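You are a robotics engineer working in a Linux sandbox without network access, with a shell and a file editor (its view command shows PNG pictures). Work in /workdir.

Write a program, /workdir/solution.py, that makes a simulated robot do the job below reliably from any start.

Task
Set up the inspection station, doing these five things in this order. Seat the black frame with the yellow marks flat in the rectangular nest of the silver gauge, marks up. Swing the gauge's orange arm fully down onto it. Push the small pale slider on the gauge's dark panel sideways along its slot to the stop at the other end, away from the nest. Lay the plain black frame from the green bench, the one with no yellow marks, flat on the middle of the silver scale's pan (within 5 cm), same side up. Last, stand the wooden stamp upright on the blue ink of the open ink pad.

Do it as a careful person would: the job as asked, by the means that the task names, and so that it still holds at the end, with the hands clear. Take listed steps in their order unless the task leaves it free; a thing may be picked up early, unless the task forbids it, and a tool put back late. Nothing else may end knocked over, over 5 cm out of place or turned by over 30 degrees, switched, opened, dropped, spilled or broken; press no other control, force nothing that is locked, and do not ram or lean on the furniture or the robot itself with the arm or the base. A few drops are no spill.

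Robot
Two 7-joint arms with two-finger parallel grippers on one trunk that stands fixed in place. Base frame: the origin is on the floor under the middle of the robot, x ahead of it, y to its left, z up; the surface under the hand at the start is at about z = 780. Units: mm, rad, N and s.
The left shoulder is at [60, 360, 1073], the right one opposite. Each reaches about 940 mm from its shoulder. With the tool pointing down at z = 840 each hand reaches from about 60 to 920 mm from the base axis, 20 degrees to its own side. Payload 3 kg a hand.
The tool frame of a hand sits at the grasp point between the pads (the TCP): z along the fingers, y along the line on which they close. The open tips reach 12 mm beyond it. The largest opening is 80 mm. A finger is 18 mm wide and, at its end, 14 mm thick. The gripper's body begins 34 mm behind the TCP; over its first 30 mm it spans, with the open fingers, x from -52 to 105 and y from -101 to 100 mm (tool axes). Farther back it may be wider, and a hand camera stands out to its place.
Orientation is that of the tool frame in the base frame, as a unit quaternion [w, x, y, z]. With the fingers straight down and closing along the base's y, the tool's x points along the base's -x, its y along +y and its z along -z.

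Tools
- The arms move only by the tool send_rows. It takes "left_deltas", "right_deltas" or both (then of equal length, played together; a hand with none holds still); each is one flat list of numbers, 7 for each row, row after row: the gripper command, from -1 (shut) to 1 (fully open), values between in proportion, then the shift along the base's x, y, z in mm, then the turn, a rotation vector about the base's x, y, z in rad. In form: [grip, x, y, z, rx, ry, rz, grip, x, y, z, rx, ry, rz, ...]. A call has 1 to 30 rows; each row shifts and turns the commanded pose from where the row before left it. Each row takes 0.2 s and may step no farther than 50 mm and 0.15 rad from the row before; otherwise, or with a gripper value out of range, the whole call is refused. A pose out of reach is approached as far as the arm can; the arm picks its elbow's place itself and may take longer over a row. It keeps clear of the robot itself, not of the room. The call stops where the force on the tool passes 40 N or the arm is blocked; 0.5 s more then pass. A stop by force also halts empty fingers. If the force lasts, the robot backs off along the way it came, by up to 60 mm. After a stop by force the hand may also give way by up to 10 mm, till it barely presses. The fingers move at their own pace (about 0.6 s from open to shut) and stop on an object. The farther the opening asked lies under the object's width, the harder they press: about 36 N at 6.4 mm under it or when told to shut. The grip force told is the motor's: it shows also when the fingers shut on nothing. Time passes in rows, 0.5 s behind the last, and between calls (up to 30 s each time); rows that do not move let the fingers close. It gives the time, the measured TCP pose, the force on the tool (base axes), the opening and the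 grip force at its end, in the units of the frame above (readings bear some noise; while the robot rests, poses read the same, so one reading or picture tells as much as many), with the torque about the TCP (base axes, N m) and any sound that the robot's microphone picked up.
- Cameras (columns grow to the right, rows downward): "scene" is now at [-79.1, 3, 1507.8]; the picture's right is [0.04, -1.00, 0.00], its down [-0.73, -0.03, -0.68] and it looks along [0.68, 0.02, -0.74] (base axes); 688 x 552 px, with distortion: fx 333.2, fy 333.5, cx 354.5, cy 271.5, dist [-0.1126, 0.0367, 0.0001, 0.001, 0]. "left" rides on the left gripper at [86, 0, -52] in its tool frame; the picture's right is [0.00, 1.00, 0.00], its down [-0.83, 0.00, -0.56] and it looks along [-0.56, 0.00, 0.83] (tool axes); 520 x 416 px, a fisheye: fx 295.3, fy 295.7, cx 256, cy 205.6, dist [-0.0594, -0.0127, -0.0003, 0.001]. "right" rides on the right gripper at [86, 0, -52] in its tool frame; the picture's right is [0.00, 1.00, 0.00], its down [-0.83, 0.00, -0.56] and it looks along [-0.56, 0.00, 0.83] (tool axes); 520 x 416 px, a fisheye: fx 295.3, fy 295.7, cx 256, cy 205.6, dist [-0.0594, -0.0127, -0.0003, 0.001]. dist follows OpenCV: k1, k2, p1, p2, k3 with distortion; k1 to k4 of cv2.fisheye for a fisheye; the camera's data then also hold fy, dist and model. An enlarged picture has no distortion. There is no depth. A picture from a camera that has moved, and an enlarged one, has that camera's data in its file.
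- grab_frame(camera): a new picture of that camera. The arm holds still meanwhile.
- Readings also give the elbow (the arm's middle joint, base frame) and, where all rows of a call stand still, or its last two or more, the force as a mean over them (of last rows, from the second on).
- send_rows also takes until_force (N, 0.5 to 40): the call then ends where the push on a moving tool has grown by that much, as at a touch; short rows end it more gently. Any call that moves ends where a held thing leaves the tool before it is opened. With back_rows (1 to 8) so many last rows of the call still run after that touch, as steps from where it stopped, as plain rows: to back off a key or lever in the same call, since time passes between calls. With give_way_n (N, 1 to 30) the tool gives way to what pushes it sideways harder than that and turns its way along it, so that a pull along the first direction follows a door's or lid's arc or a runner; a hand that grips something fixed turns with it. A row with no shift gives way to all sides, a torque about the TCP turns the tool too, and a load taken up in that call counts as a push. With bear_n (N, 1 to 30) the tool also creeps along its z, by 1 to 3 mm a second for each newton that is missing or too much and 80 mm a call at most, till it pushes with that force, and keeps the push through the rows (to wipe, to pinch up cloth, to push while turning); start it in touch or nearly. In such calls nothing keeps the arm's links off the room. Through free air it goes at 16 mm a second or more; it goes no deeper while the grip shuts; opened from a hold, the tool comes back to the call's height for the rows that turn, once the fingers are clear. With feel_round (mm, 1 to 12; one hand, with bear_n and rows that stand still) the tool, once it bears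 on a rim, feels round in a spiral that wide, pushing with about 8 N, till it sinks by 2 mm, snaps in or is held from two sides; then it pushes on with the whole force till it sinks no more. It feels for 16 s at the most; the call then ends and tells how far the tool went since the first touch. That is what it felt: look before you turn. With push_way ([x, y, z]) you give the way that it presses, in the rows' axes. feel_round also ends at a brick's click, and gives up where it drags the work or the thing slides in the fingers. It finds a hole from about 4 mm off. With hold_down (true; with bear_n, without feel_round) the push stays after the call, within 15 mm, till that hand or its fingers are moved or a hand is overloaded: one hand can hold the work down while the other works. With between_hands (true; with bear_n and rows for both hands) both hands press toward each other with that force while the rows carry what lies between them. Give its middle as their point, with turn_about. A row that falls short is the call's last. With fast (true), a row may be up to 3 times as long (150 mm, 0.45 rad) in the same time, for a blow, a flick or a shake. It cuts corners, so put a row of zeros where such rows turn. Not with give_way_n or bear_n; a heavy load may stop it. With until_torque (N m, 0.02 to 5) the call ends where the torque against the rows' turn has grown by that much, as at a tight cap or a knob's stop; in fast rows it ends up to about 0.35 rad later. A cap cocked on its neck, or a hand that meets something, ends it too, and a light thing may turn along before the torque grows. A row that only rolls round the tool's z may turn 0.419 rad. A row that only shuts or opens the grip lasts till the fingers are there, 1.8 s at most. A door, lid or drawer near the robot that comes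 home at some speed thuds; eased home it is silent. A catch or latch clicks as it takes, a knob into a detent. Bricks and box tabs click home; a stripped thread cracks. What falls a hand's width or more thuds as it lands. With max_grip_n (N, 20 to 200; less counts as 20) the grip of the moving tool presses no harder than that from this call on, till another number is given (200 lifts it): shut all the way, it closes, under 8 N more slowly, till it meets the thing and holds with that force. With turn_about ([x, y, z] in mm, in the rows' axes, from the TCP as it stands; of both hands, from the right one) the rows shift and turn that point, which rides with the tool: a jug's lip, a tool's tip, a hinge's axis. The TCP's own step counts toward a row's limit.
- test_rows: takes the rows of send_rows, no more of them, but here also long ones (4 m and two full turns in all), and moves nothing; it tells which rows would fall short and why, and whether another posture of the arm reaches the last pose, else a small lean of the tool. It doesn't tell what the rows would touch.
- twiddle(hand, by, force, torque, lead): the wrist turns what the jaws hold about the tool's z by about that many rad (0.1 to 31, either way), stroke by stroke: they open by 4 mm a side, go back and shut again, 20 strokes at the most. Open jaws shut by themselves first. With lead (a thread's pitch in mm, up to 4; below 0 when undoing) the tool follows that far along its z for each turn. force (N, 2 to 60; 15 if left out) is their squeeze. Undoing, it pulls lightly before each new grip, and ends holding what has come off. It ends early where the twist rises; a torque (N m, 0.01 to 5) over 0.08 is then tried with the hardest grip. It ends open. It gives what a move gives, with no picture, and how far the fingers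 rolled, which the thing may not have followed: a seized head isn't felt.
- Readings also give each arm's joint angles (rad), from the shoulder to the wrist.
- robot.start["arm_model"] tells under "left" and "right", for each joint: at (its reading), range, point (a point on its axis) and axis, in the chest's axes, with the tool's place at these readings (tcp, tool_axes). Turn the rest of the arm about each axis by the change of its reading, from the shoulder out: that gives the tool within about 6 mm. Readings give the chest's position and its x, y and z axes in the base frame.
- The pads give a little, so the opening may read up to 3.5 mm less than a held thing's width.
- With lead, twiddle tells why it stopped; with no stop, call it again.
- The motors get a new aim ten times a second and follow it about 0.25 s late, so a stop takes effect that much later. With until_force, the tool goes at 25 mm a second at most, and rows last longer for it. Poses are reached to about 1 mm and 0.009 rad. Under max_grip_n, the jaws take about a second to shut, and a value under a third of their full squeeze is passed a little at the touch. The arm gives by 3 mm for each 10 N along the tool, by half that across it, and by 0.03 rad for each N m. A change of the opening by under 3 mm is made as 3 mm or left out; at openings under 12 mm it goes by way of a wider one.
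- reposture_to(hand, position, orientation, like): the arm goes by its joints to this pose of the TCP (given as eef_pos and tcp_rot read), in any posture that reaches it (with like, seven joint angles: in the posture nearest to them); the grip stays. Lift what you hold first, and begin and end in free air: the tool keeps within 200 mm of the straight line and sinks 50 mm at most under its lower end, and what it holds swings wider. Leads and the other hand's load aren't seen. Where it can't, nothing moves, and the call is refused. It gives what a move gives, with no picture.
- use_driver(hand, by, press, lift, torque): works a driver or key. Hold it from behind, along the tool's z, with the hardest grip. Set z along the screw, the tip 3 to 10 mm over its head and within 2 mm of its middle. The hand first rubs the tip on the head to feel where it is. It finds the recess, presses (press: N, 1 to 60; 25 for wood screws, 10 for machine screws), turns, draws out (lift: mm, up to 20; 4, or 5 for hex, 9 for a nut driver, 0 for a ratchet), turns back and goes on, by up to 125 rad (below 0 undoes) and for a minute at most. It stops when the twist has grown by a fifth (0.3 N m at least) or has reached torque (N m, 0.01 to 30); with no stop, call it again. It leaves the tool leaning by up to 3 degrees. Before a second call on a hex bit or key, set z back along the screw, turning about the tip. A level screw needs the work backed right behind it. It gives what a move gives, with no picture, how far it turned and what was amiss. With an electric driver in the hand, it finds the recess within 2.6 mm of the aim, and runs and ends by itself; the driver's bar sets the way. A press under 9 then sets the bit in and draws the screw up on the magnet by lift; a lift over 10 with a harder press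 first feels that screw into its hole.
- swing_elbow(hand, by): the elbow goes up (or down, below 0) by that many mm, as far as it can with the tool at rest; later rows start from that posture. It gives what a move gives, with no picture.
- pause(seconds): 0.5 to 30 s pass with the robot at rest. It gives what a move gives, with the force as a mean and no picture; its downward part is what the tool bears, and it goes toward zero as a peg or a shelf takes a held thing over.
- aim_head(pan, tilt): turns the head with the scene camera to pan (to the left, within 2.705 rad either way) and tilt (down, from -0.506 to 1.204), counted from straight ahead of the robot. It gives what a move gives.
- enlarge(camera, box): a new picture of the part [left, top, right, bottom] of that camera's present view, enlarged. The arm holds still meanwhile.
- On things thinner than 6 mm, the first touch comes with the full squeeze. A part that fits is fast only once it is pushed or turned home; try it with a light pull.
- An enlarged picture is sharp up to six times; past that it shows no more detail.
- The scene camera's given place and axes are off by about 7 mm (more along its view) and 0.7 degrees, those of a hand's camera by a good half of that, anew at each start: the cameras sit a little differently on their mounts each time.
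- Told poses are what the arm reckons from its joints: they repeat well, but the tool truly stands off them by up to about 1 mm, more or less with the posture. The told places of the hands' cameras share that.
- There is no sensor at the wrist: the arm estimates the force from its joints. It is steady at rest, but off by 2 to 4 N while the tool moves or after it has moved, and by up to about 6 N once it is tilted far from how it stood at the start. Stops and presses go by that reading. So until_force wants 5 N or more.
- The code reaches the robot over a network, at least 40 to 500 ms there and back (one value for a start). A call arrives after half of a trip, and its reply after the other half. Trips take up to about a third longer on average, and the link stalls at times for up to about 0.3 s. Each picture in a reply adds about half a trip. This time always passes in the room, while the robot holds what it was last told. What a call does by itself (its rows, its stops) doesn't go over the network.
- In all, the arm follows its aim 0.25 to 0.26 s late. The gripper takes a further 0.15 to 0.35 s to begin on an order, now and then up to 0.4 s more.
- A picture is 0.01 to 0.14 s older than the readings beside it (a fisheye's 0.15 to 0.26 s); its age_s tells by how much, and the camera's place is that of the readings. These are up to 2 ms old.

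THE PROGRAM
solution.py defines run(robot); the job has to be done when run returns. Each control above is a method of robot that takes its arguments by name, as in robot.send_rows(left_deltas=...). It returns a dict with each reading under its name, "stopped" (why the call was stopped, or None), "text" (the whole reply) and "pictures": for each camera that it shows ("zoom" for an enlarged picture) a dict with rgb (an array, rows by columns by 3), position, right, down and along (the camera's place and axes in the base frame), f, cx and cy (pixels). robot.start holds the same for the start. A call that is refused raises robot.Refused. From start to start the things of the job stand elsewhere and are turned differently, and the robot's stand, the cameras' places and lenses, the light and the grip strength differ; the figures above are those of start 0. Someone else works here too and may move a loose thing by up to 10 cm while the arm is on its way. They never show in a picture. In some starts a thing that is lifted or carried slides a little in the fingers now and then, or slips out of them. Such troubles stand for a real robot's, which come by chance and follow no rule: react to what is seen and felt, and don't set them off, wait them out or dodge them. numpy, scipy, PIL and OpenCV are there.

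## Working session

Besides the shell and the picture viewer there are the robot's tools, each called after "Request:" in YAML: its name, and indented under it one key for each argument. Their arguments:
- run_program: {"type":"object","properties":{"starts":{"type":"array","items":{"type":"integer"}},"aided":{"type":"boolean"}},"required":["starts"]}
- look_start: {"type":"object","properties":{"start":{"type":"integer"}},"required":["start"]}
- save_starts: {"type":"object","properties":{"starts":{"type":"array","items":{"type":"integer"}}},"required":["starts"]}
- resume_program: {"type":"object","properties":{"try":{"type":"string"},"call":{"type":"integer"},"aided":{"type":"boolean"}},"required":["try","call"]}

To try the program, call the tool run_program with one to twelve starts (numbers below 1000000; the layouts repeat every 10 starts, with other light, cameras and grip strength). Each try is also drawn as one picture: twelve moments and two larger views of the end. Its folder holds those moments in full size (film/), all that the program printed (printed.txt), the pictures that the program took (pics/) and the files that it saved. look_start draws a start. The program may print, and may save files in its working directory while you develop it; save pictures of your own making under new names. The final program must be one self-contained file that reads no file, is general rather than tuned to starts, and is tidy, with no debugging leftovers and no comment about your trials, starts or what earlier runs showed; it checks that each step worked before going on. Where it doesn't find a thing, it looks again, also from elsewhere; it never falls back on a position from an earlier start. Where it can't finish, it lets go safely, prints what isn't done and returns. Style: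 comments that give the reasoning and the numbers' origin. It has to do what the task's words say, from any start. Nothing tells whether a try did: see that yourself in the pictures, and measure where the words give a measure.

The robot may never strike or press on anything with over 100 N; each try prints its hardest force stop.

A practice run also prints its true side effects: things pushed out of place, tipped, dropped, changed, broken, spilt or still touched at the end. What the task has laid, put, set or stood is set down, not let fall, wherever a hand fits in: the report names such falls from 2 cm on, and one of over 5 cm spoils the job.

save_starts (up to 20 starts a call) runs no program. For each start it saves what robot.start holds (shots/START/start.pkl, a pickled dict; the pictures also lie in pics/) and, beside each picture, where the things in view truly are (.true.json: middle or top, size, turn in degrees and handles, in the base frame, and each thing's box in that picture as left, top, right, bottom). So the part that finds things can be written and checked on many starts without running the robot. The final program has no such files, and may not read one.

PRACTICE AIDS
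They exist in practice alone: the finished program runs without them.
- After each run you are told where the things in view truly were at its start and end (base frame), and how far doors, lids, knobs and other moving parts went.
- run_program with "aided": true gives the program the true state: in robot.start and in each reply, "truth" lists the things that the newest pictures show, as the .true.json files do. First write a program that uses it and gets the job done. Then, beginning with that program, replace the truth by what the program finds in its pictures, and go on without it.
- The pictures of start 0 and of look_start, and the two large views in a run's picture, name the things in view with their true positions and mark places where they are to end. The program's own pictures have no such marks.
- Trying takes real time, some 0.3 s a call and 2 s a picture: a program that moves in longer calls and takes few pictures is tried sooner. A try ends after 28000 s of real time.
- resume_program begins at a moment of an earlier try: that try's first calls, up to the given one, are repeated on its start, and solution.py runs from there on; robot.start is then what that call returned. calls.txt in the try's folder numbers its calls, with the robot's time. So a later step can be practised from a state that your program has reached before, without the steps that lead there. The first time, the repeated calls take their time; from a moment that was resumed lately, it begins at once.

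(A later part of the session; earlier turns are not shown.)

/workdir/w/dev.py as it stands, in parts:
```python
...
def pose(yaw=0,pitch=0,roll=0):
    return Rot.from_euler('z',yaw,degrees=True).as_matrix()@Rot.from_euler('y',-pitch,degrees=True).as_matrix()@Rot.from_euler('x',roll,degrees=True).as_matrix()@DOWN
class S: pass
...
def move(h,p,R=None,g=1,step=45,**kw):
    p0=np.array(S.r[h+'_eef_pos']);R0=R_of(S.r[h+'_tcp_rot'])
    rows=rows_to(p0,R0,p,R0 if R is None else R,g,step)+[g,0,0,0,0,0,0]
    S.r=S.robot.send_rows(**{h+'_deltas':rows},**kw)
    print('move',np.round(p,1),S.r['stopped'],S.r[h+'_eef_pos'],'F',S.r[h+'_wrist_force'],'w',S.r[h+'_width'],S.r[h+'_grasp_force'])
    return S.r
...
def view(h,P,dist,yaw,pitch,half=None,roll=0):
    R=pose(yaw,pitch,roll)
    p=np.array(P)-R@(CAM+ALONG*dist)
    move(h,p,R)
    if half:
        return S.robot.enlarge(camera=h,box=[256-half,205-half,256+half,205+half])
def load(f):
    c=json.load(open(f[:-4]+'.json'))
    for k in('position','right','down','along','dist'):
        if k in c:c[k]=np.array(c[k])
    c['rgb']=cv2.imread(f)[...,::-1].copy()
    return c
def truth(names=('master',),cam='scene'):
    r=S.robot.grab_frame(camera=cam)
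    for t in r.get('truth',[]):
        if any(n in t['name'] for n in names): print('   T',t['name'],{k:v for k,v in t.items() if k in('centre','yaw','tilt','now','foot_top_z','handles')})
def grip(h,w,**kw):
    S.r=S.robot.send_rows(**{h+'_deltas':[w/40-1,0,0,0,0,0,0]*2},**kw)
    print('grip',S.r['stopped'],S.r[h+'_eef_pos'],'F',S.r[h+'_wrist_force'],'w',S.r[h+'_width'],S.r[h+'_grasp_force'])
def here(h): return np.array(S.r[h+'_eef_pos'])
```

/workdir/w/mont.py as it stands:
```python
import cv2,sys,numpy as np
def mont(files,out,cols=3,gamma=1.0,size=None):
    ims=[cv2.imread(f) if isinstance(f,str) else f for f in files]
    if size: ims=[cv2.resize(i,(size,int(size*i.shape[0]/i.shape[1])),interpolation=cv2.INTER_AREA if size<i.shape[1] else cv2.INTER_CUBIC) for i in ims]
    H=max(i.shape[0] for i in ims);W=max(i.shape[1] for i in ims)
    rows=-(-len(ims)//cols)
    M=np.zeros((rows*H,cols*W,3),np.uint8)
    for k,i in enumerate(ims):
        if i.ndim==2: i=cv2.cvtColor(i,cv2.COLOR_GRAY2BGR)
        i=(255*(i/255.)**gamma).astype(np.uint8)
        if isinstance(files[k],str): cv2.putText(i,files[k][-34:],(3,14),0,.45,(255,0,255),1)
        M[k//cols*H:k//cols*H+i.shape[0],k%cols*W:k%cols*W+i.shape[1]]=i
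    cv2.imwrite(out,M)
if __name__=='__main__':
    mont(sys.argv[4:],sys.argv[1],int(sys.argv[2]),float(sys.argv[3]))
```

View /workdir/runs/004_start0/film.png

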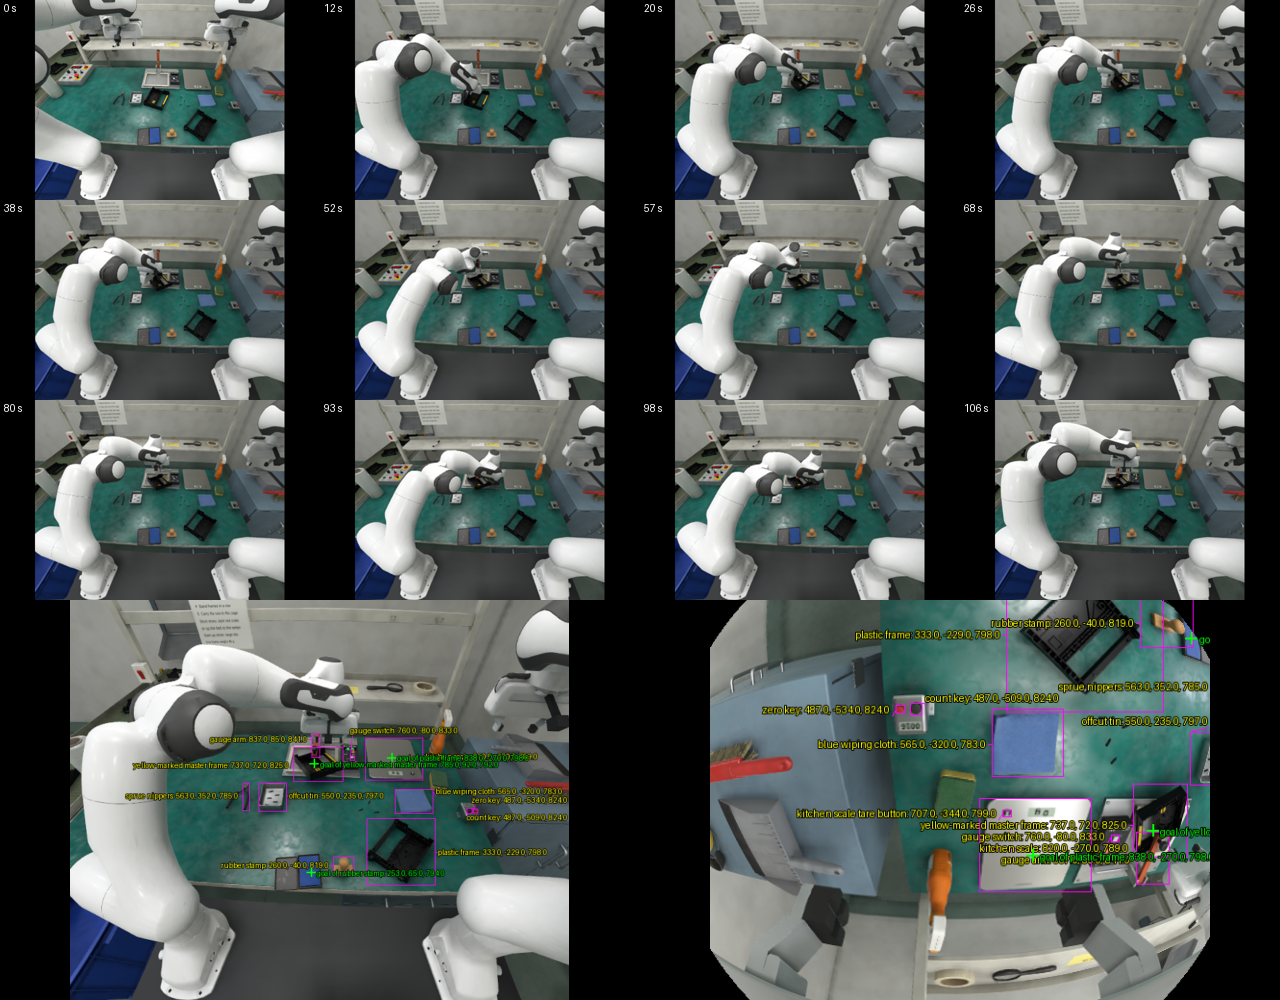

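```bash
cd /workdir; sed -i "s/print('move',np.round(p,1),S.r\['stopped'\]/print('move',np.round(p,1),(S.r['stopped'] or '')[:75]/; s/print('   T',t\['name'\],/print('   T',t['name'][:12],/" w/dev.py; cat > solution.py <<'EOF'
import sys; sys.path.insert(0,'/workdir/w')
from dev import *
def run(robot):
    S.r=robot.start;S.robot=robot;h='left'
    move('right',[450,-450,1200],pose(0))
    a=np.radians(162);ex=np.array([np.cos(a),np.sin(a),0]);ey=np.array([-np.sin(a),np.cos(a),0]);ez=np.array([0,0,1.]);O=np.array([565,70,780.])
    P=O+7*ex-74*ey+29*ez
    move(h,P+80*ez,pose(-18),g=-.4)
    move(h,P,g=-.4,until_force=8); truth(cam='left')
    grip(h,0)
    move(h,P+80*ez,g=-1); truth(cam='left')
    N=np.array([785,92,792.]);ex=np.array([0,-1.,0]);ey=np.array([1.,0,0])
    Q=N+7*ex-74*ey+29*ez
    move(h,Q+[-60,0,68],pose(90),g=-1,step=20)
    move(h,Q+[0,0,68],pose(90),g=-1,step=20)
    move(h,Q+20*ez,g=-1,step=20); truth(cam='left');truth();robot.enlarge(camera='left',box=[86,35,426,375])
    move(h,Q-10*ez,g=-1,until_force=8); truth(cam='left')
    move(h,Q+2*ez,g=-1)
    for d in([0,20,0],[0,-20,0],[10,0,0],[-10,0,0]):
        move(h,Q+2*ez+d,g=-1,until_force=5); truth(cam='left')
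        move(h,Q+2*ez,g=-1)
    move(h,Q,g=-1)
    grip(h,20)
    move(h,Q+120*ez,g=-.5); truth(cam='left')
    move(h,[700,85,1000],pose(0,40),g=0); truth(('master','gauge arm'),cam='left')
    piv=np.array([925,85,847.])
    def pt(a,r=160,o=0):
        a=np.radians(a);return piv+r*np.array([-np.cos(a),0,np.sin(a)])+o*np.array([np.sin(a),0,np.cos(a)])
    move(h,pt(85)+[-60,0,30],pose(0,60),g=0);truth(('gauge arm',),cam='left')
    move(h,pt(85),g=0,until_force=8);truth(('gauge arm',),cam='left')
    grip(h,0,max_grip_n=20)
    for a in [75,60,45,30,15,8,3,-2,-7]:
        move(h,pt(a),pose(0,35+25*max(a,0)/85),g=-1,step=8,until_force=12);truth(('gauge arm',),cam='left')
        if S.r['stopped']:break
    grip(h,40)
    move(h,here(h)+[-40,0,60],g=0);truth(('gauge arm','master'),cam='left')
    move(h,[680,20,980],pose(0,0),g=1)
    robot.enlarge(camera='left',box=[86,35,426,375])
    view(h,[800,85,840],250,-70,15,130)
    move(h,[780,85,940],pose(0,0),g=-1)
    move(h,[780,85,870],g=-1,until_force=8);truth(('gauge arm','master'),cam='left')
    move(h,[780,85,940],g=-1);truth(('gauge arm','master'),cam='left')
EOF
```

```text
(no output)
```

Request:
run_program:
  starts: [0]
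  aided: true

```text
start 0: the program ran to its end; ended at 99 s after 67 calls; force stops 0; side effects: none; picture: runs/005_start0/film.png
truly, at the start (base frame, mm): yellow-marked master frame middle [565.0, 70.0, 798.0], turned 162.0 degrees; gauge nest top [785.0, 92.0, 792.0], turned -90.0 degrees; gauge arm middle [922.0, 85.0, 935.0], turned to 85.0 degrees (shut 0.0, open 108.0); gauge switch middle [760.0, -62.0, 833.0], slid to 0.0 (shut 0.0, open 18.0); plastic frame middle [333.0, -229.0, 798.0], turned -39.0 degrees; kitchen scale pan top [838.0, -270.0, 798.0], turned -90.0 degrees; rubber stamp middle [260.0, -40.0, 819.0], turned 94.0 degrees; ink pad top [253.0, 65.0, 794.0], turned 7.0 degrees; offcut tin middle [550.0, 235.0, 797.0], turned -87.0 degrees; plastic offcut middle [515.0, 251.0, 787.0], turned -102.0 degrees; blue wiping cloth middle [565.0, -320.0, 783.0], its own corners [[501.0, -263.0, 781.0], [500.0, -269.0, 783.0], [503.0, -269.0, 784.0], [506.0, -264.0, 786.0]], 27% lying open
truly, at the end (base frame, mm): yellow-marked master frame middle [785.0, 91.0, 810.0], turned -90.0 degrees; gauge nest top [785.0, 92.0, 792.0], turned -90.0 degrees; gauge arm middle [837.0, 85.0, 851.0], turned to -0.2 degrees (shut 0.0, open 108.0); gauge switch middle [760.0, -62.0, 833.0], slid to 0.0 (shut 0.0, open 18.0); plastic frame middle [333.0, -229.0, 798.0], turned -39.0 degrees; kitchen scale pan top [838.0, -270.0, 798.0], turned -90.0 degrees; rubber stamp middle [260.0, -40.0, 819.0], turned 94.0 degrees; ink pad top [253.0, 65.0, 794.0], turned 7.0 degrees; plastic offcut middle [569.0, 223.0, 787.0], turned -83.0 degrees; plastic offcut middle [587.0, 251.0, 787.0], turned -69.0 degrees; offcut tin middle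 [550.0, 235.0, 797.0], turned -87.0 degrees; plastic offcut middle [589.0, -119.0, 783.0], turned -39.0 degrees; sprue nippers middle [563.0, 352.0, 785.0], turned 6.0 degrees; lot card middle [1130.0, -50.0, 976.0], its own corners [[1095.0, 15.0, 975.0], [1089.0, -111.0, 975.0], [1165.0, -115.0, 975.0], [1171.0, 11.0, 975.0]], 100% lying open; count key middle [487.0, -509.0, 824.0], slid to -0.0 (shut 0.0, open 5.0); kitchen scale middle [820.0, -270.0, 789.0], turned -90.0 degrees
truly, parts that move: gauge arm turns from 0 (shut) to 108 (open) degrees: 85 at the start, -0.2 to 85 on the way, -0.2 at the end; gauge switch slides from 0 (shut) to 18 (open) mm: 0 at the start, 0 to 0 on the way, 0 at the end; count key slides from 0 (shut) to 5 (open) mm: -0 at the start, -0 to -0 on the way, -0 at the end; zero key slides from 0 (shut) to 5 (open) mm: -0 at the start, -0 to -0 on the way, -0 at the end; black nipper handle turns from 0 (shut) to 20 (open) degrees: 20 at the start, 20 to 20 on the way, 20 at the end; kitchen scale tare button slides from 0 (shut) to 2 (open) mm: -0 at the start, -0 to -0 on the way, -0 at the end
96.0]], 'now': 74.5}
move [845.   85.  985.6]  [845.5, 85.0, 984.6] F [2.1, -1.4, 2.0] w 22.1 18.2
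   T gauge arm {'centre': [884.0, 85.0, 925.0], 'handles': [[879.0, 85.0, 989.0]], 'now': 59.0}
move [811.9  85.  960.1]  [812.3, 84.8, 958.9] F [6.9, -0.9, 2.2] w 22.1 18.7
   T gauge arm {'centre': [864.0, 85.0, 910.0], 'handles': [[842.0, 85.0, 971.0]], 'now': 43.1}
move [786.4  85.  927. ]  [788.3, 85.0, 927.7] F [9.1, -1.3, 1.7] w 22.1 18.1
   T gauge arm {'centre': [850.0, 85.0, 893.0], 'handles': [[813.0, 85.0, 946.0]], 'now': 28.3}
move [770.5  85.  888.4]  [772.0, 84.8, 889.7] F [13.9, -2.6, 1.4] w 22.1 18.5
   T gauge arm {'centre': [840.0, 85.0, 871.0], 'handles': [[791.0, 85.0, 912.0]], 'now': 12.8}
move [766.6  85.  869.3]  [766.6, 84.8, 871.2] F [15.2, -4.3, 2.0] w 22.1 18.3
   T gauge arm {'centre': [838.0, 85.0, 860.0], 'handles': [[784.0, 85.0, 895.0]], 'now': 5.8}
move [765.2  85.  855.4]  [764.9, 84.8, 856.4] F [13.5, -3.1, 2.5] w 21.8 18.4
   T gauge arm {'centre': [837.0, 85.0, 852.0], 'handles': [[780.0, 85.0, 882.0]], 'now': 0.3}
move [765.1  85.  841.4] stopped in row 3 (left hand): the force on the tool changed by as much as w [764.9, 84.8, 854.9] F [-2.0, 0.8, 1.0] w 21.8 18.5
   T gauge arm {'centre': [837.0, 85.0, 851.0], 'handles': [[780.0, 85.0, 881.0]], 'now': -0.2}
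grip None [765.7, 85.1, 853.8] F [-2.1, -0.1, 1.1] w 39.8 0.0
move [725.7  85.1 913.8]  [725.0, 85.1, 913.7] F [-1.0, -0.3, 0.0] w 39.8 0.0
   T yellow-marke {'centre': [785.0, 91.0, 810.0], 'yaw': -90.0, 'tilt': 0, 'foot_top_z': [792.0, 828.0]}
   T gauge arm {'centre': [837.0, 85.0, 851.0], 'handles': [[780.0, 85.0, 881.0]], 'now': -0.2}
move [680  20 980]  [680.2, 20.1, 980.1] F [-0.5, -0.4, 1.2] w 79.8 0.0
move [768.3 172.  975.5]  [768.4, 172.8, 975.9] F [-0.8, -0.5, 1.4] w 79.8 0.1
move [780  85 940]  [779.9, 83.9, 939.6] F [0.1, 0.3, 1.2] w 24.9 0.0
move [780  85 870] stopped in row 2 (left hand): the force on the tool changed by as much as w [780.4, 84.3, 900.9] F [-1.6, 1.0, 3.1] w 0.0 22.7
   T yellow-marke {'centre': [785.0, 91.0, 810.0], 'yaw': -90.0, 'tilt': 0, 'foot_top_z': [792.0, 828.0]}
   T gauge arm {'centre': [837.0, 85.0, 851.0], 'handles': [[780.0, 85.0, 881.0]], 'now': -0.2}
move [780  85 940]  [779.5, 84.8, 939.7] F [-0.6, -0.4, 1.4] w 0.0 22.9
   T yellow-marke {'centre': [785.0, 91.0, 810.0], 'yaw': -90.0, 'tilt': 0, 'foot_top_z': [792.0, 828.0]}
   T gauge arm {'centre': [837.0, 85.0, 851.0], 'handles': [[780.0, 85.0, 881.0]], 'now': -0.2}
```

```bash
cd /workdir; head -38 runs/005_start0/printed.txt | cut -c1-190; P=runs/005_start0/pics; ls $P/*zoom.png; python3 w/mont.py w/a.png 3 0.8 $(ls $P/*zoom.png) $(ls $P/*left.png | sed -n '3p;4p;5p')
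```

```text
move [ 450 -450 1200]  [450.2, -450.2, 1200.1] F [-1.2, -0.3, 0.4] w 80.1 0.0
move [581.2 142.5 889. ]  [581.0, 142.6, 889.2] F [-0.6, 1.3, 1.1] w 23.8 0.0
move [581.2 142.5 809. ]  [581.9, 142.5, 809.2] F [-1.1, 0.6, 1.8] w 23.8 0.0
   T yellow-marke {'centre': [565.0, 70.0, 798.0], 'yaw': 162.0, 'tilt': 0, 'foot_top_z': [780.0, 816.0]}
grip None [581.9, 142.5, 809.2] F [-1.2, 0.5, 1.9] w 2.5 35.7
move [581.2 142.5 889. ]  [580.7, 142.2, 889.2] F [-0.6, -0.3, -0.2] w 2.5 36.5
   T yellow-marke {'centre': [564.0, 70.0, 877.0], 'yaw': 162.0, 'tilt': 0, 'foot_top_z': [859.0, 896.0]}
move [651.  85. 889.]  [651.1, 84.7, 888.4] F [-0.7, 2.2, 0.5] w 2.5 36.0
move [711.  85. 889.]  [710.5, 85.6, 889.3] F [-1.0, 0.6, 0.5] w 2.5 35.5
move [711.  85. 841.]  [711.3, 85.3, 840.9] F [-0.6, 0.2, 0.6] w 2.5 36.4
   T yellow-marke {'centre': [785.0, 92.0, 830.0], 'yaw': -90.0, 'tilt': 0, 'foot_top_z': [811.0, 848.0]}
   T yellow-marke {'centre': [785.0, 92.0, 830.0], 'yaw': -90.0, 'tilt': 0, 'foot_top_z': [811.0, 848.0]}
move [711.  85. 811.] stopped in row 2 (left hand): the force on the tool changed by as much as w [711.9, 84.3, 821.0] F [-1.2, -0.2, 3.0] w 2.5 35.7
   T yellow-marke {'centre': [786.0, 91.0, 810.0], 'yaw': -90.0, 'tilt': 0, 'foot_top_z': [792.0, 828.0]}
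move [711.  85. 823.]  [710.7, 85.5, 822.6] F [-0.2, 0.4, -0.1] w 2.5 36.1
move [711. 105. 823.] stopped in row 1 (left hand): the force on the tool changed by as much as w [710.7, 90.3, 823.3] F [-1.0, -0.6, 0.4] w 2.5 35.5
   T yellow-marke {'centre': [784.0, 96.0, 812.0], 'yaw': -91.0, 'tilt': 0, 'foot_top_z': [793.0, 830.0]}
move [711.  85. 823.]  [711.4, 86.0, 822.7] F [-0.8, 0.0, -0.8] w 2.5 36.2
move [711.  65. 823.] stopped in row 1 (left hand): the force on the tool changed by as much as w [711.8, 82.9, 822.4] F [-0.6, 1.0, 0.2] w 2.5 35.9
   T yellow-marke {'centre': [785.0, 89.0, 811.0], 'yaw': -90.0, 'tilt': 0, 'foot_top_z': [792.0, 829.0]}
move [711.  85. 823.]  [710.5, 85.1, 823.2] F [-0.8, 0.1, -0.7] w 2.5 36.2
move [721.  85. 823.] stopped in row 2 (left hand): the force on the tool changed by as much as w [714.3, 84.5, 822.5] F [0.0, 1.1, -0.2] w 2.5 36.2
   T yellow-marke {'centre': [788.0, 91.0, 811.0], 'yaw': -90.0, 'tilt': 0, 'foot_top_z': [792.0, 829.0]}
move [711.  85. 823.]  [711.2, 85.6, 823.5] F [-0.6, 0.6, 0.6] w 2.5 36.5
move [701.  85. 823.] stopped in row 1 (left hand): the force on the tool changed by as much as w [708.5, 85.7, 822.3] F [1.4, 0.3, -0.9] w 2.5 35.5
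   T yellow-marke {'centre': [782.0, 92.0, 811.0], 'yaw': -90.0, 'tilt': 0, 'foot_top_z': [792.0, 829.0]}
move [711.  85. 823.]  [710.5, 84.5, 823.2] F [0.0, 0.9, -0.4] w 2.5 36.4
move [711.  85. 821.]  [711.7, 84.4, 821.6] F [0.1, 0.5, 1.2] w 2.5 36.0
grip None [711.7, 84.4, 821.5] F [0.3, 0.3, 1.3] w 20.4 0.0
move [711.  85. 941.]  [710.4, 85.8, 940.9] F [0.3, 0.3, 0.8] w 20.4 0.1
   T yellow-marke {'centre': [785.0, 91.0, 810.0], 'yaw': -90.0, 'tilt': 0, 'foot_top_z': [792.0, 828.0]}
move [ 700   85 1000]  [700.0, 84.0, 999.2] F [-1.0, -1.5, 1.6] w 40.6 0.0
   T yellow-marke {'centre': [785.0, 91.0, 810.0], 'yaw': -90.0, 'tilt': 0, 'foot_top_z': [792.0, 828.0]}
   T gauge arm {'centre': [922.0, 85.0, 935.0], 'handles': [[946.0, 85.0, 994.0]], 'now': 85.0}
move [ 851.1   85.  1036.4]  [851.3, 84.8, 1035.4] F [0.5, -0.7, 0.6] w 40.6 0.0
   T gauge arm {'centre': [922.0, 85.0, 935.0], 'handles': [[946.0, 85.0, 994.0]], 'now': 85.0}
move [ 911.1   85.  1006.4]  [911.2, 85.1, 1007.3] F [-0.4, -0.9, 2.2] w 40.6 0.0
   T gauge arm {'centre': [922.0, 85.0, 935.0], 'handles': [[946.0, 85.0, 994.0]], 'now': 85.0}
runs/005_start0/pics/015_zoom.png
runs/005_start0/pics/072_zoom.png
runs/005_start0/pics/074_zoom.png
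```

View /workdir/w/a.png

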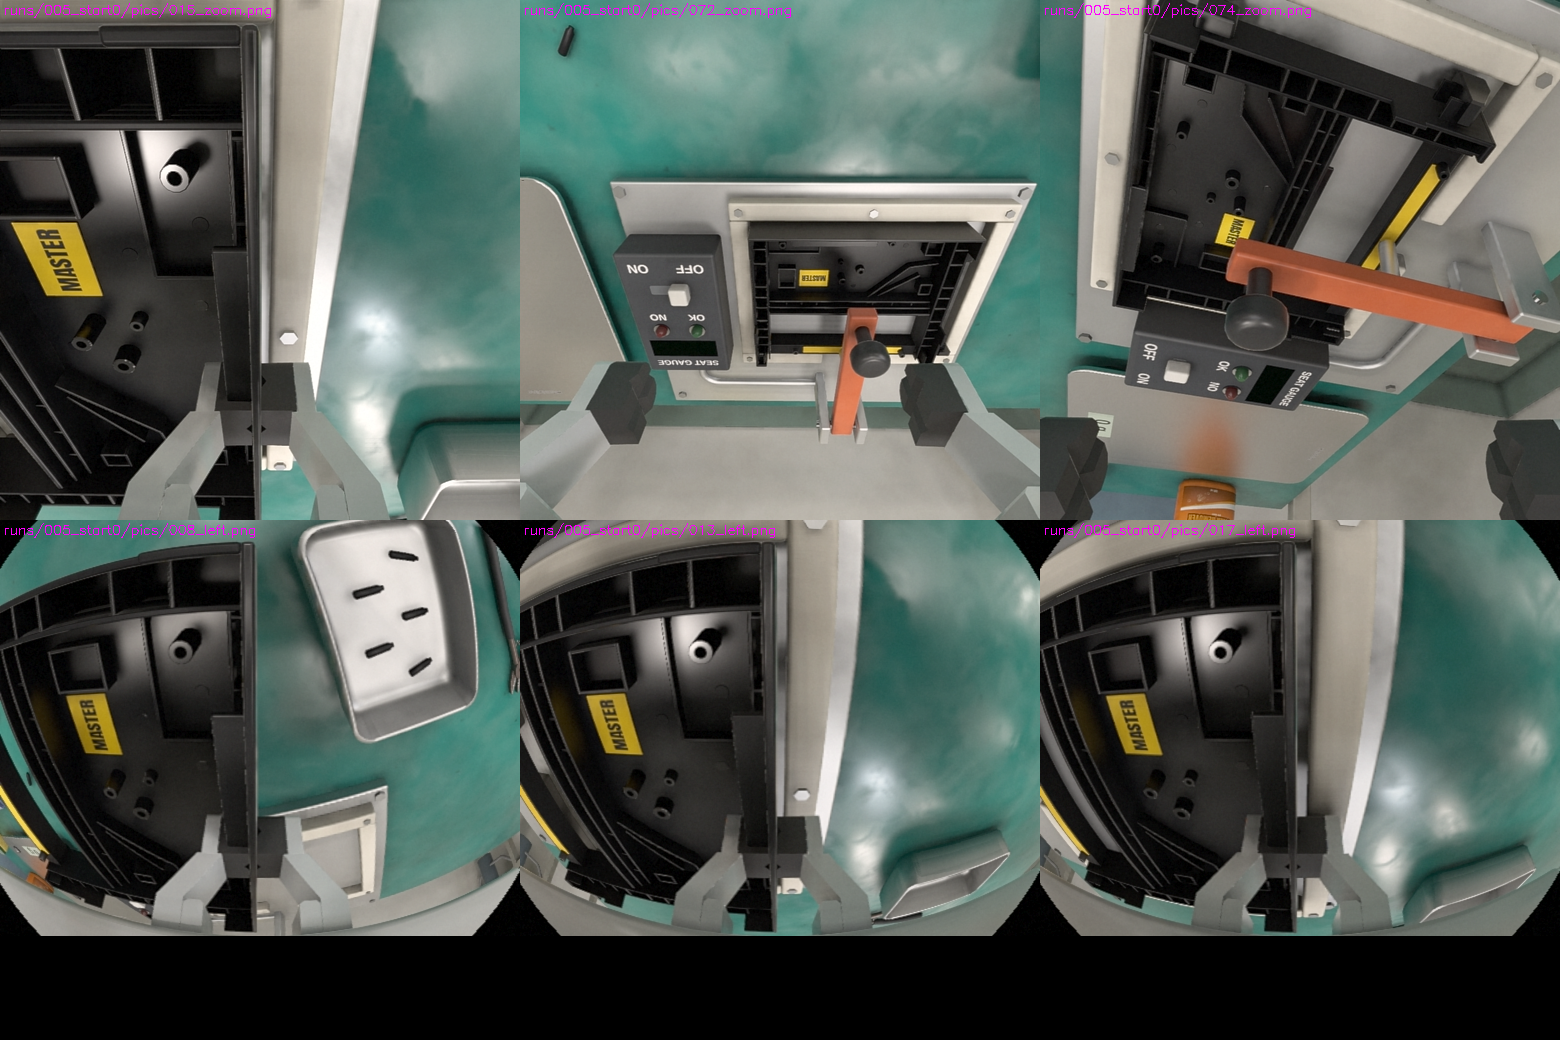

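```bash
cd /workdir
mkdir -p src; cat > src/a_vision.py <<'EOF'
import cv2
import numpy as np
from scipy.spatial.transform import Rotation

X, Y, Z = np.eye(3)


# ---------------------------------------------------------------- geometry

def turn(axis, degrees):
    return Rotation.from_rotvec(np.radians(degrees) * np.asarray(axis, float)).as_matrix()


def wrap(degrees, period=360.0):
    return (degrees + period / 2) % period - period / 2


def unit(v):
    return v / (np.linalg.norm(v, axis=-1, keepdims=True) + 1e-12)


class Pose:
    """A rigid placement: point p, axes R (columns)."""

    def __init__(self, p=(0, 0, 0), R=np.eye(3)):
        self.p, self.R = np.array(p, float), np.array(R, float)

    def __matmul__(self, other):
        return Pose(self(other.p), self.R @ other.R)

    def __call__(self, points):
        return np.asarray(points, float) @ self.R.T + self.p

    def inv(self):
        return Pose(-self.R.T @ self.p, self.R.T)

    def shifted(self, by):
        return Pose(self.p + by, self.R)

    def nudged(self, d):
        """Moved in its own axes by d = (shift in mm, turn in degrees)."""
        return self @ Pose(d[:3], Rotation.from_rotvec(np.radians(d[3:])).as_matrix())

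    @property
    def yaw(self):
        return float(np.degrees(np.arctan2(self.R[1, 0], self.R[0, 0])))

    @property
    def tilt(self):
        return float(np.degrees(np.arccos(np.clip(self.R[2, 2], -1, 1))))


def lying(x, y, z, yaw):
    return Pose((x, y, z), turn(Z, yaw))


# ---------------------------------------------------------------- pictures

# What a part of a model looks like. Where two kinds meet, the later one in this
# list gives the mix of R, G, B in which it is the brighter side of the edge.
OPEN, PALE, DARK, WHITE, INK, WOOD, YELLOW, ORANGE, HIDDEN = range(9)
EDGE_MIX = np.array([[0, 0, 0], [1, 0, 0], [-.2, -.5, -.3], [.4, .4, .2], [-.3, -.7, 1], [1, 0, -1],
                     [.6, .4, -1], [1, -.8, -.2], [0, 0, 0]], np.float32)


def ramp(value, zero, one):
    return np.clip((value - zero) / (one - zero), 0, 1)


class View:
    """A picture and the camera that took it."""

    def __init__(self, picture, mount=np.zeros(6), hand=None):
        self.lens = picture
        self.rgb = cv2.GaussianBlur(np.asarray(picture["rgb"], np.float32), (0, 0), 0.7)
        axes = np.column_stack([picture["right"], picture["down"], picture["along"]])
        self.told = Pose(picture["position"], Rotation.from_matrix(axes).as_matrix())
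        self.camera = self.told.nudged(mount)
        self.hand = hand  # (model, pose) of the gripper that carries the camera
        self._looks = None

    def pixels(self, points, camera=None):
        """Base points to (column, row); NaN where the lens cannot see them."""
        x, y, z = np.moveaxis((camera or self.camera).inv()(points), -1, 0)
        lens, k = self.lens, self.lens.get("dist")
        r = np.hypot(x, y) + 1e-9
        angle = np.arctan2(r, z)
        if lens.get("model") == "fisheye":
            out = angle * (1 + k[0] * angle**2 + k[1] * angle**4 + k[2] * angle**6 + k[3] * angle**8)
        else:
            out = np.tan(np.minimum(angle, 1.3))
            if k is not None:
                out = out * (1 + k[0] * out**2 + k[1] * out**4 + k[4] * out**6)
        out = np.where(angle < 1.02, out, np.nan) / r  # the fisheye's picture circle ends near 60 degrees
        return np.stack([lens["cx"] + lens["f"] * out * x, lens["cy"] + lens.get("fy", lens["f"]) * out * y], -1)

    def shows(self, points, margin=2):
        """Which points lie in the picture, and not behind the camera's own gripper."""
        px = self.pixels(points)
        size = np.array(self.rgb.shape[1::-1])
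        seen = np.all((px > margin) & (px < size - 1 - margin), axis=-1)
        if self.hand is not None and seen.any():
            model, pose = self.hand
            local = pose.inv()
            seen[seen] = model.cast(local(self.camera.p), local(points[seen]))[1] > 1
        return seen

    @staticmethod
    def sample(image, px):
        px = np.nan_to_num(px, nan=-9).astype(np.float32)
        return cv2.remap(image, px[..., 0], px[..., 1], cv2.INTER_LINEAR, borderMode=cv2.BORDER_REPLICATE)

    def looks(self, kind):
        """How much each pixel looks like a kind, 0 to 1.

        Colours are judged by ratios and brightness against the green bench,
        since exposure and colour cast differ between cameras.
        """
        if self._looks is None:
            r, g, b = np.moveaxis(self.rgb + 4, -1, 0)
            top, low = np.maximum(np.maximum(r, g), b), np.minimum(np.minimum(r, g), b)
            green = ramp((g - r) / g, .14, .3) * ramp(b / g, 1.2, 1.08)
            bench = (green > .9) & (g > 40)
            level = top / (np.median(g[bench]) if bench.mean() > .02 else 110)
            grey = ramp((top - low) / top, .3, .18)
            warm = ramp((r - b) / r, .2, .35) * ramp(level, .35, .6)
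            yellow = warm * ramp((r - b) / r, .5, .62) * ramp(g / r, .66, .74)
            self._looks = {
                OPEN: green * ramp(level, .35, .55),
                PALE: grey * (1 - green) * ramp(level, .65, .95),
                # Glossy black plastic turns grey where it mirrors a lamp.
                DARK: np.maximum(ramp(level, .62, .38), .7 * grey * (1 - green) * ramp(level, 1.1, .75)),
                WHITE: grey * ramp(level, 1.0, 1.4),
                INK: ramp((b - g) / b, .12, .28) * ramp(level, .35, .6),
                WOOD: warm * ramp(g / r, .52, .6) * ramp(g / r, .95, .88) * ramp((r - b) / r, .85, .72),
                YELLOW: yellow,
                ORANGE: warm * ramp(g / r, .68, .58),
            }
        return self._looks[kind].astype(np.float32)


# ---------------------------------------------------------------- models

class Model:
    """A thing as boxes (kind, x0, x1, y0, y1, z0, z1) in its own axes, z up from its foot."""

    def __init__(self, boxes, spacing=4.0):
        boxes = np.array(boxes, float)
        self.kind = boxes[:, 0].astype(int)
        self.low, self.high = boxes[:, 1::2], boxes[:, 2::2]
        points, tangents = [], []
        for low, high in zip(self.low, self.high):
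            for axis in range(3):
                count = int((high[axis] - low[axis]) / spacing)
                others = [a for a in range(3) if a != axis]
                for ends in ((low, low), (low, high), (high, low), (high, high)):
                    edge = np.empty((count, 3))
                    edge[:, axis] = np.linspace(low[axis], high[axis], count + 2)[1:-1]
                    for other, end in zip(others, ends):
                        edge[:, other] = end[other]
                    points.append(edge)
                    tangents.append(np.tile(np.eye(3)[axis], (count, 1)))
        self.points, self.tangents = np.concatenate(points), np.concatenate(tangents)

    def cast(self, eye, points):
        """Kind of the first box on each ray from the eye through a point, and
        how far along it is met (1 at the point itself, inf for a miss)."""
        rate = (1 / (points - eye + 1e-9)).astype(np.float32).T[:, None, :]
        a = (self.low - eye).astype(np.float32).T[:, :, None] * rate
        b = (self.high - eye).astype(np.float32).T[:, :, None] * rate
        enter, leave = np.minimum(a, b).max(0), np.maximum(a, b).min(0)
        enter[(enter > leave) | (enter < 0)] = np.inf
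        depth = enter.min(0)
        return np.where(np.isfinite(depth), self.kind[enter.argmin(0)], OPEN), depth

    def outline(self, pose, view):
        """Edge points at which the view should show two kinds meeting.

        Gives the points (own axes), the picture's direction across each edge
        toward its marked side, and that side's kind.
        """
        eye = pose.inv()(view.camera.p)
        seen = view.shows(pose(self.points), margin=4)
        points, tangents = self.points[seen], self.tangents[seen]
        distance = np.linalg.norm(points - eye, axis=1, keepdims=True)
        across = unit(np.cross(points - eye, tangents)) * distance / view.lens["f"]  # one pixel
        (a, depth_a), (b, depth_b) = self.cast(eye, points + .2 * across), self.cast(eye, points - .2 * across)
        keep = (a != b) & (np.maximum(a, b) != HIDDEN) & (np.minimum(depth_a, depth_b) > 1 - 2 / distance[:, 0])
        points, tangents, across, a, b = (v[keep] for v in (points, tangents, across, a, b))
        # Slivers under two pixels wide blur into their neighbours.
        keep = (self.cast(eye, points + 2 * across)[0] == a) & (self.cast(eye, points - 2 * across)[0] == b)
        points, tangents, across, a, b = (v[keep] for v in (points, tangents, across, a, b))
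        px = view.pixels(pose(points))
        along = unit(view.pixels(pose(points + .1 * tangents)) - px)
        normal = along[:, ::-1] * [1, -1]
        toward_a = np.sum((view.pixels(pose(points + across)) - px) * normal, axis=1) > 0
        normal *= np.where(toward_a == (a > b), 1, -1)[:, None]
        keep = np.isfinite(normal[:, 0])
        return points[keep], normal[keep], np.maximum(a, b)[keep]


def find_edges(view, px, normal, kind, reach):
    """Offset along each normal, within reach pixels, of the step into the kind; NaN for none."""
    if not len(px):
        return np.zeros(0)
    steps = np.arange(-reach - 1.5, reach + 1.6, .5)
    colours = view.sample(view.rgb, px[:, None] + steps[:, None] * normal[:, None])
    profile = np.einsum("nsc,nc->ns", colours, EDGE_MIX[kind])
    slope = profile[:, 4:] - profile[:, :-4]
    steps = steps[2:-2]
    peak = (slope[:, 1:-1] >= slope[:, :-2]) & (slope[:, 1:-1] > slope[:, 2:])
    # The root keeps a strong foreign edge from outweighing a near, weaker one.
    merit = np.sqrt(np.maximum(slope[:, 1:-1], 0)) * peak * (1 - .5 * (steps[1:-1] / reach)**2)
    best, rows = merit.argmax(1) + 1, np.arange(len(px))
    before, top, after = (slope[rows, best + i] for i in (-1, 0, 1))
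    offset = steps[best] + .25 * (before - after) / np.minimum(before - 2 * top + after, -1e-6)
    return np.where((merit.max(1) > 0) & (top > 8), offset, np.nan)  # 8 grey levels: clear of the grain


FLAT = np.array([50, 50, .01, .01, .01, 20])  # leeway (mm, degrees) of a thing that lies on a known level
FREE = np.array([50, 50, 20, 10, 10, 20])
MOUNT = np.array([2.5, 2.5, 2.5, .4, .4, .4])  # how far a hand camera sits off its told place
EXACT = np.full(6, 1e-3)


def fit(model, pose, views, leeway=FLAT, reaches=(10, 6, 4, 3, 2.5), mount_leeway=EXACT):
    """Moves a model till its outline lies on the edges in the views.

    Gives the pose, the share of the outline that found an edge within 1.5
    pixels, and a correction of the camera's mount (if that is left free).
    """
    state, sigma = np.zeros(12), np.concatenate([leeway, mount_leeway])
    free = np.flatnonzero(sigma > .02)
    cameras = [view.camera for view in views]
    share = 0.0
    for reach in reaches:
        now, matches, total = pose.nudged(state[:6]), [], 0
        for view, camera in zip(views, cameras):
            view.camera = camera.nudged(state[6:])
            points, normal, kind = model.outline(now, view)
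            px = view.pixels(now(points))
            offset = find_edges(view, px, normal, kind, reach)
            view.camera = camera
            ok = np.isfinite(offset)
            total += len(ok)
            matches.append((view, points[ok], normal[ok], px[ok] + offset[ok, None] * normal[ok]))
        if sum(len(match[1]) for match in matches) < 12:
            return pose, 0.0, np.zeros(6)

        def misses(s):
            placed = pose.nudged(s[:6])
            return np.nan_to_num(np.concatenate([
                np.sum((view.pixels(placed(points), view.camera.nudged(s[6:])) - target) * normal, axis=1)
                for view, points, normal, target in matches]), nan=reach)

        miss = misses(state)
        slope = np.column_stack([np.clip(misses(state + .01 * np.eye(12)[i]) - miss, -.5, .5) / .01 for i in free])
        step = np.zeros(len(free))
        for scale in np.geomspace(reach / 2, reach / 5, 6):
            # Neighbouring points err alike, so about ten of them count as one measurement.
            weight = .1 / (1 + ((miss + slope @ step) / scale)**2)**2
            system = slope.T @ (slope * weight[:, None]) + np.diag(sigma[free]**-2)
            step = -np.linalg.solve(system, slope.T @ (weight * miss) + state[free] / sigma[free]**2)
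        state[free] += step
        share = np.sum(np.abs(miss + slope @ step) < 1.5) / total
    return pose.nudged(state[:6]), float(share), state[6:]
EOF
cat > w/lib.py <<'EOF'
import sys,glob,json,pickle,os
sys.path.insert(0,'/workdir/w')
for _f in sorted(glob.glob('/workdir/src/[a-y]_*.py')): exec(compile(open(_f).read(),_f,'exec'))
from mont import mont
from dev import load
def draw(view,model,pose,g=.7,s=1):
    im=(255*(np.asarray(view.lens['rgb'])[...,::-1]/255.)**g).astype('uint8').copy()
    if s!=1: im=cv2.resize(im,None,fx=s,fy=s,interpolation=cv2.INTER_CUBIC)
    for m,p in (zip(model,pose) if isinstance(model,list) else [(model,pose)]):
        pts,n,k=m.outline(p,view);px=view.pixels(p(pts));off=find_edges(view,px,n,k,2.5)
        for q,o in zip(px,off): cv2.circle(im,tuple(int(round(v*16)) for v in (q+.5)*s-.5),16,(0,255,0) if abs(o)<1.5 else (0,0,255),-1,cv2.LINE_AA,4)
    return im
EOF
cat > w/shape.py <<'EOF'
# fit model dimensions to calibrated views
from lib import *
from scipy.optimize import least_squares
def dims(make,par,pose,views,fixed=(),mount=False,rounds=(6,4,3,2.5,2.5)):
    names=[k for k in par if k not in fixed];par=dict(par);p0=dict(par);st=np.zeros(12)
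    cams=[v.camera for v in views]
    for reach in rounds:
        m=make(par);M=[];now=pose.nudged(st[:6])
        # derivative of each edge point wrt. each dimension
        D=[]
        for k in names:
            q=dict(par);q[k]+=1e-4;m2=make(q)
            if len(m2.points)!=len(m.points): q[k]-=2e-4;m2=make(q);D.append(-(m2.points-m.points)/1e-4 if len(m2.points)==len(m.points) else 0*m.points)
            else: D.append((m2.points-m.points)/1e-4)
        D=np.array(D);idx={tuple(p):i for i,p in enumerate(m.points)}
        for v,c in zip(views,cams):
            v.camera=c.nudged(st[6:])
            pts,n,k=m.outline(now,v);px=v.pixels(now(pts));o=find_edges(v,px,n,k,reach);ok=np.isfinite(o)
            ii=np.array([idx[tuple(p)] for p in pts[ok]],int)
            M.append((v,c,pts[ok],D[:,ii],n[ok],px[ok]+o[ok,None]*n[ok]))
        cur=np.array([par[k]-p0[k] for k in names]);sg=np.r_[[1e-3,1e-3,1e-3,1e-3,1e-3,1],MOUNT if mount else EXACT]
        sg[:2]=1
        def res(x):
            d=x[12:];P=pose.nudged(x[:6])
            r=[np.sum((v.pixels(P(pts+np.einsum('k,knc->nc',d,Dv)),c.nudged(x[6:12]))-t)*n,1) for v,c,pts,Dv,n,t in M]
            return np.nan_to_num(np.concatenate(r+[x[:12]/sg,(d+cur)/8]))
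        s=least_squares(res,np.r_[st,np.zeros(len(names))],loss='soft_l1',f_scale=.4,max_nfev=8)
        st=s.x[:12]
        for k,d in zip(names,s.x[12:]): par[k]+=d
    print({k:round(float(v),1) for k,v in par.items()});print('state',st.round(2),'med',np.median(abs(s.fun)).round(2))
    return par,pose.nudged(st[:6])
cal=np.load('/workdir/w/cal003.npy');cal=np.r_[cal[:3],np.degrees(cal[3:]/1000)]
def V(n,c=cal): return View(load(f'/workdir/runs/003_start0/pics/{n:03d}_zoom.png'),c)
def frame(p):
    p=type('P',(),p);B=[(DARK,p.u0,p.u1,-p.v,-p.v+2.5,0,36),(DARK,p.i0,p.i1,-p.v,p.b0,0,p.fl),(DARK,p.i0,p.i1,p.b0,p.b1,0,p.bh),(DARK,p.e0,p.e1,p.b1,p.ev,p.eh-2,p.eh),(DARK,p.i0,p.i1,p.f0,p.f1,0,p.fh)]
    for a,b,c in((p.u0,p.i0,p.i0-2),(p.i1,p.u1,p.i1)):
        B+=[(DARK,a,b,-p.v,p.v,0,p.mh),(DARK,c,c+2,-p.v,p.v,0,p.ih),(DARK,a,b,-p.v,p.n0,p.mh,36),(DARK,a,b,p.n1,p.v,p.mh,p.th)]
    B+=[(DARK,p.l0,p.u0,p.l1,p.l2,p.l3,p.l4),(DARK,p.k0,p.u0,p.k1,p.k2,p.k3,p.k4)]
    B+=[(YELLOW,p.y0,p.y1,p.y2,p.y3,p.fl,p.fl+.1),(YELLOW,p.s0,p.s1,p.s2,p.s3,p.fh,p.fh+.1)]
    return Model(B)
if __name__=='__main__':
    par=dict(u0=-81,u1=95,v=75,i0=-65,i1=79,b0=3,b1=14,fl=2.5,bh=28,e0=-32,e1=42,ev=20,eh=15,f0=59,f1=74,fh=22,mh=25,ih=33,n0=-56,n1=25,th=34,l0=-95,l1=50,l2=65,l3=5,l4=25,k0=-87,k1=-58,k2=-43,k3=15,k4=25,y0=27,y1=52,y2=-24,y3=-5,s0=-52,s1=46,s2=62,s3=71)
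    vs=[V(n) for n in (6,8,10,13,16,18,20,23,26,28,31,33,36,38,41,43)]
    par,P=dims(frame,par,lying(565,70,780,162),vs,mount=True,fixed=('b0',))
    mont([draw(vs[i],frame(par),P,.55)[60:460,60:460] for i in (0,2,5,9,12,14)],'/workdir/w/a.png',3)
EOF
cd w; time python3 shape.py
```

```text
{'u0': -85.2, 'u1': 100.3, 'v': 78.4, 'i0': -70.5, 'i1': 85.7, 'b0': 3.0, 'b1': 12.7, 'fl': 3.0, 'bh': 22.1, 'e0': -34.6, 'e1': 45.5, 'ev': 20.1, 'eh': 16.0, 'f0': 63.3, 'f1': 78.1, 'fh': 17.4, 'mh': 24.1, 'ih': 33.6, 'n0': -59.8, 'n1': 26.8, 'th': 33.7, 'l0': -100.2, 'l1': 53.8, 'l2': 68.0, 'l3': 7.3, 'l4': 25.2, 'k0': -92.8, 'k1': -62.5, 'k2': -46.8, 'k3': 17.4, 'k4': 19.8, 'y0': 28.4, 'y1': 56.2, 'y2': -25.4, 'y3': -6.2, 's0': -53.2, 's1': 50.0, 's2': 65.6, 's3': 75.1}
state [  0.     0.57  -0.     0.     0.     0.57  -1.84  -0.35 -16.38  -0.08
   0.32  -0.57] med 0.33
real	0m6.445s
user	0m9.453s
sys	0m0.214s
```

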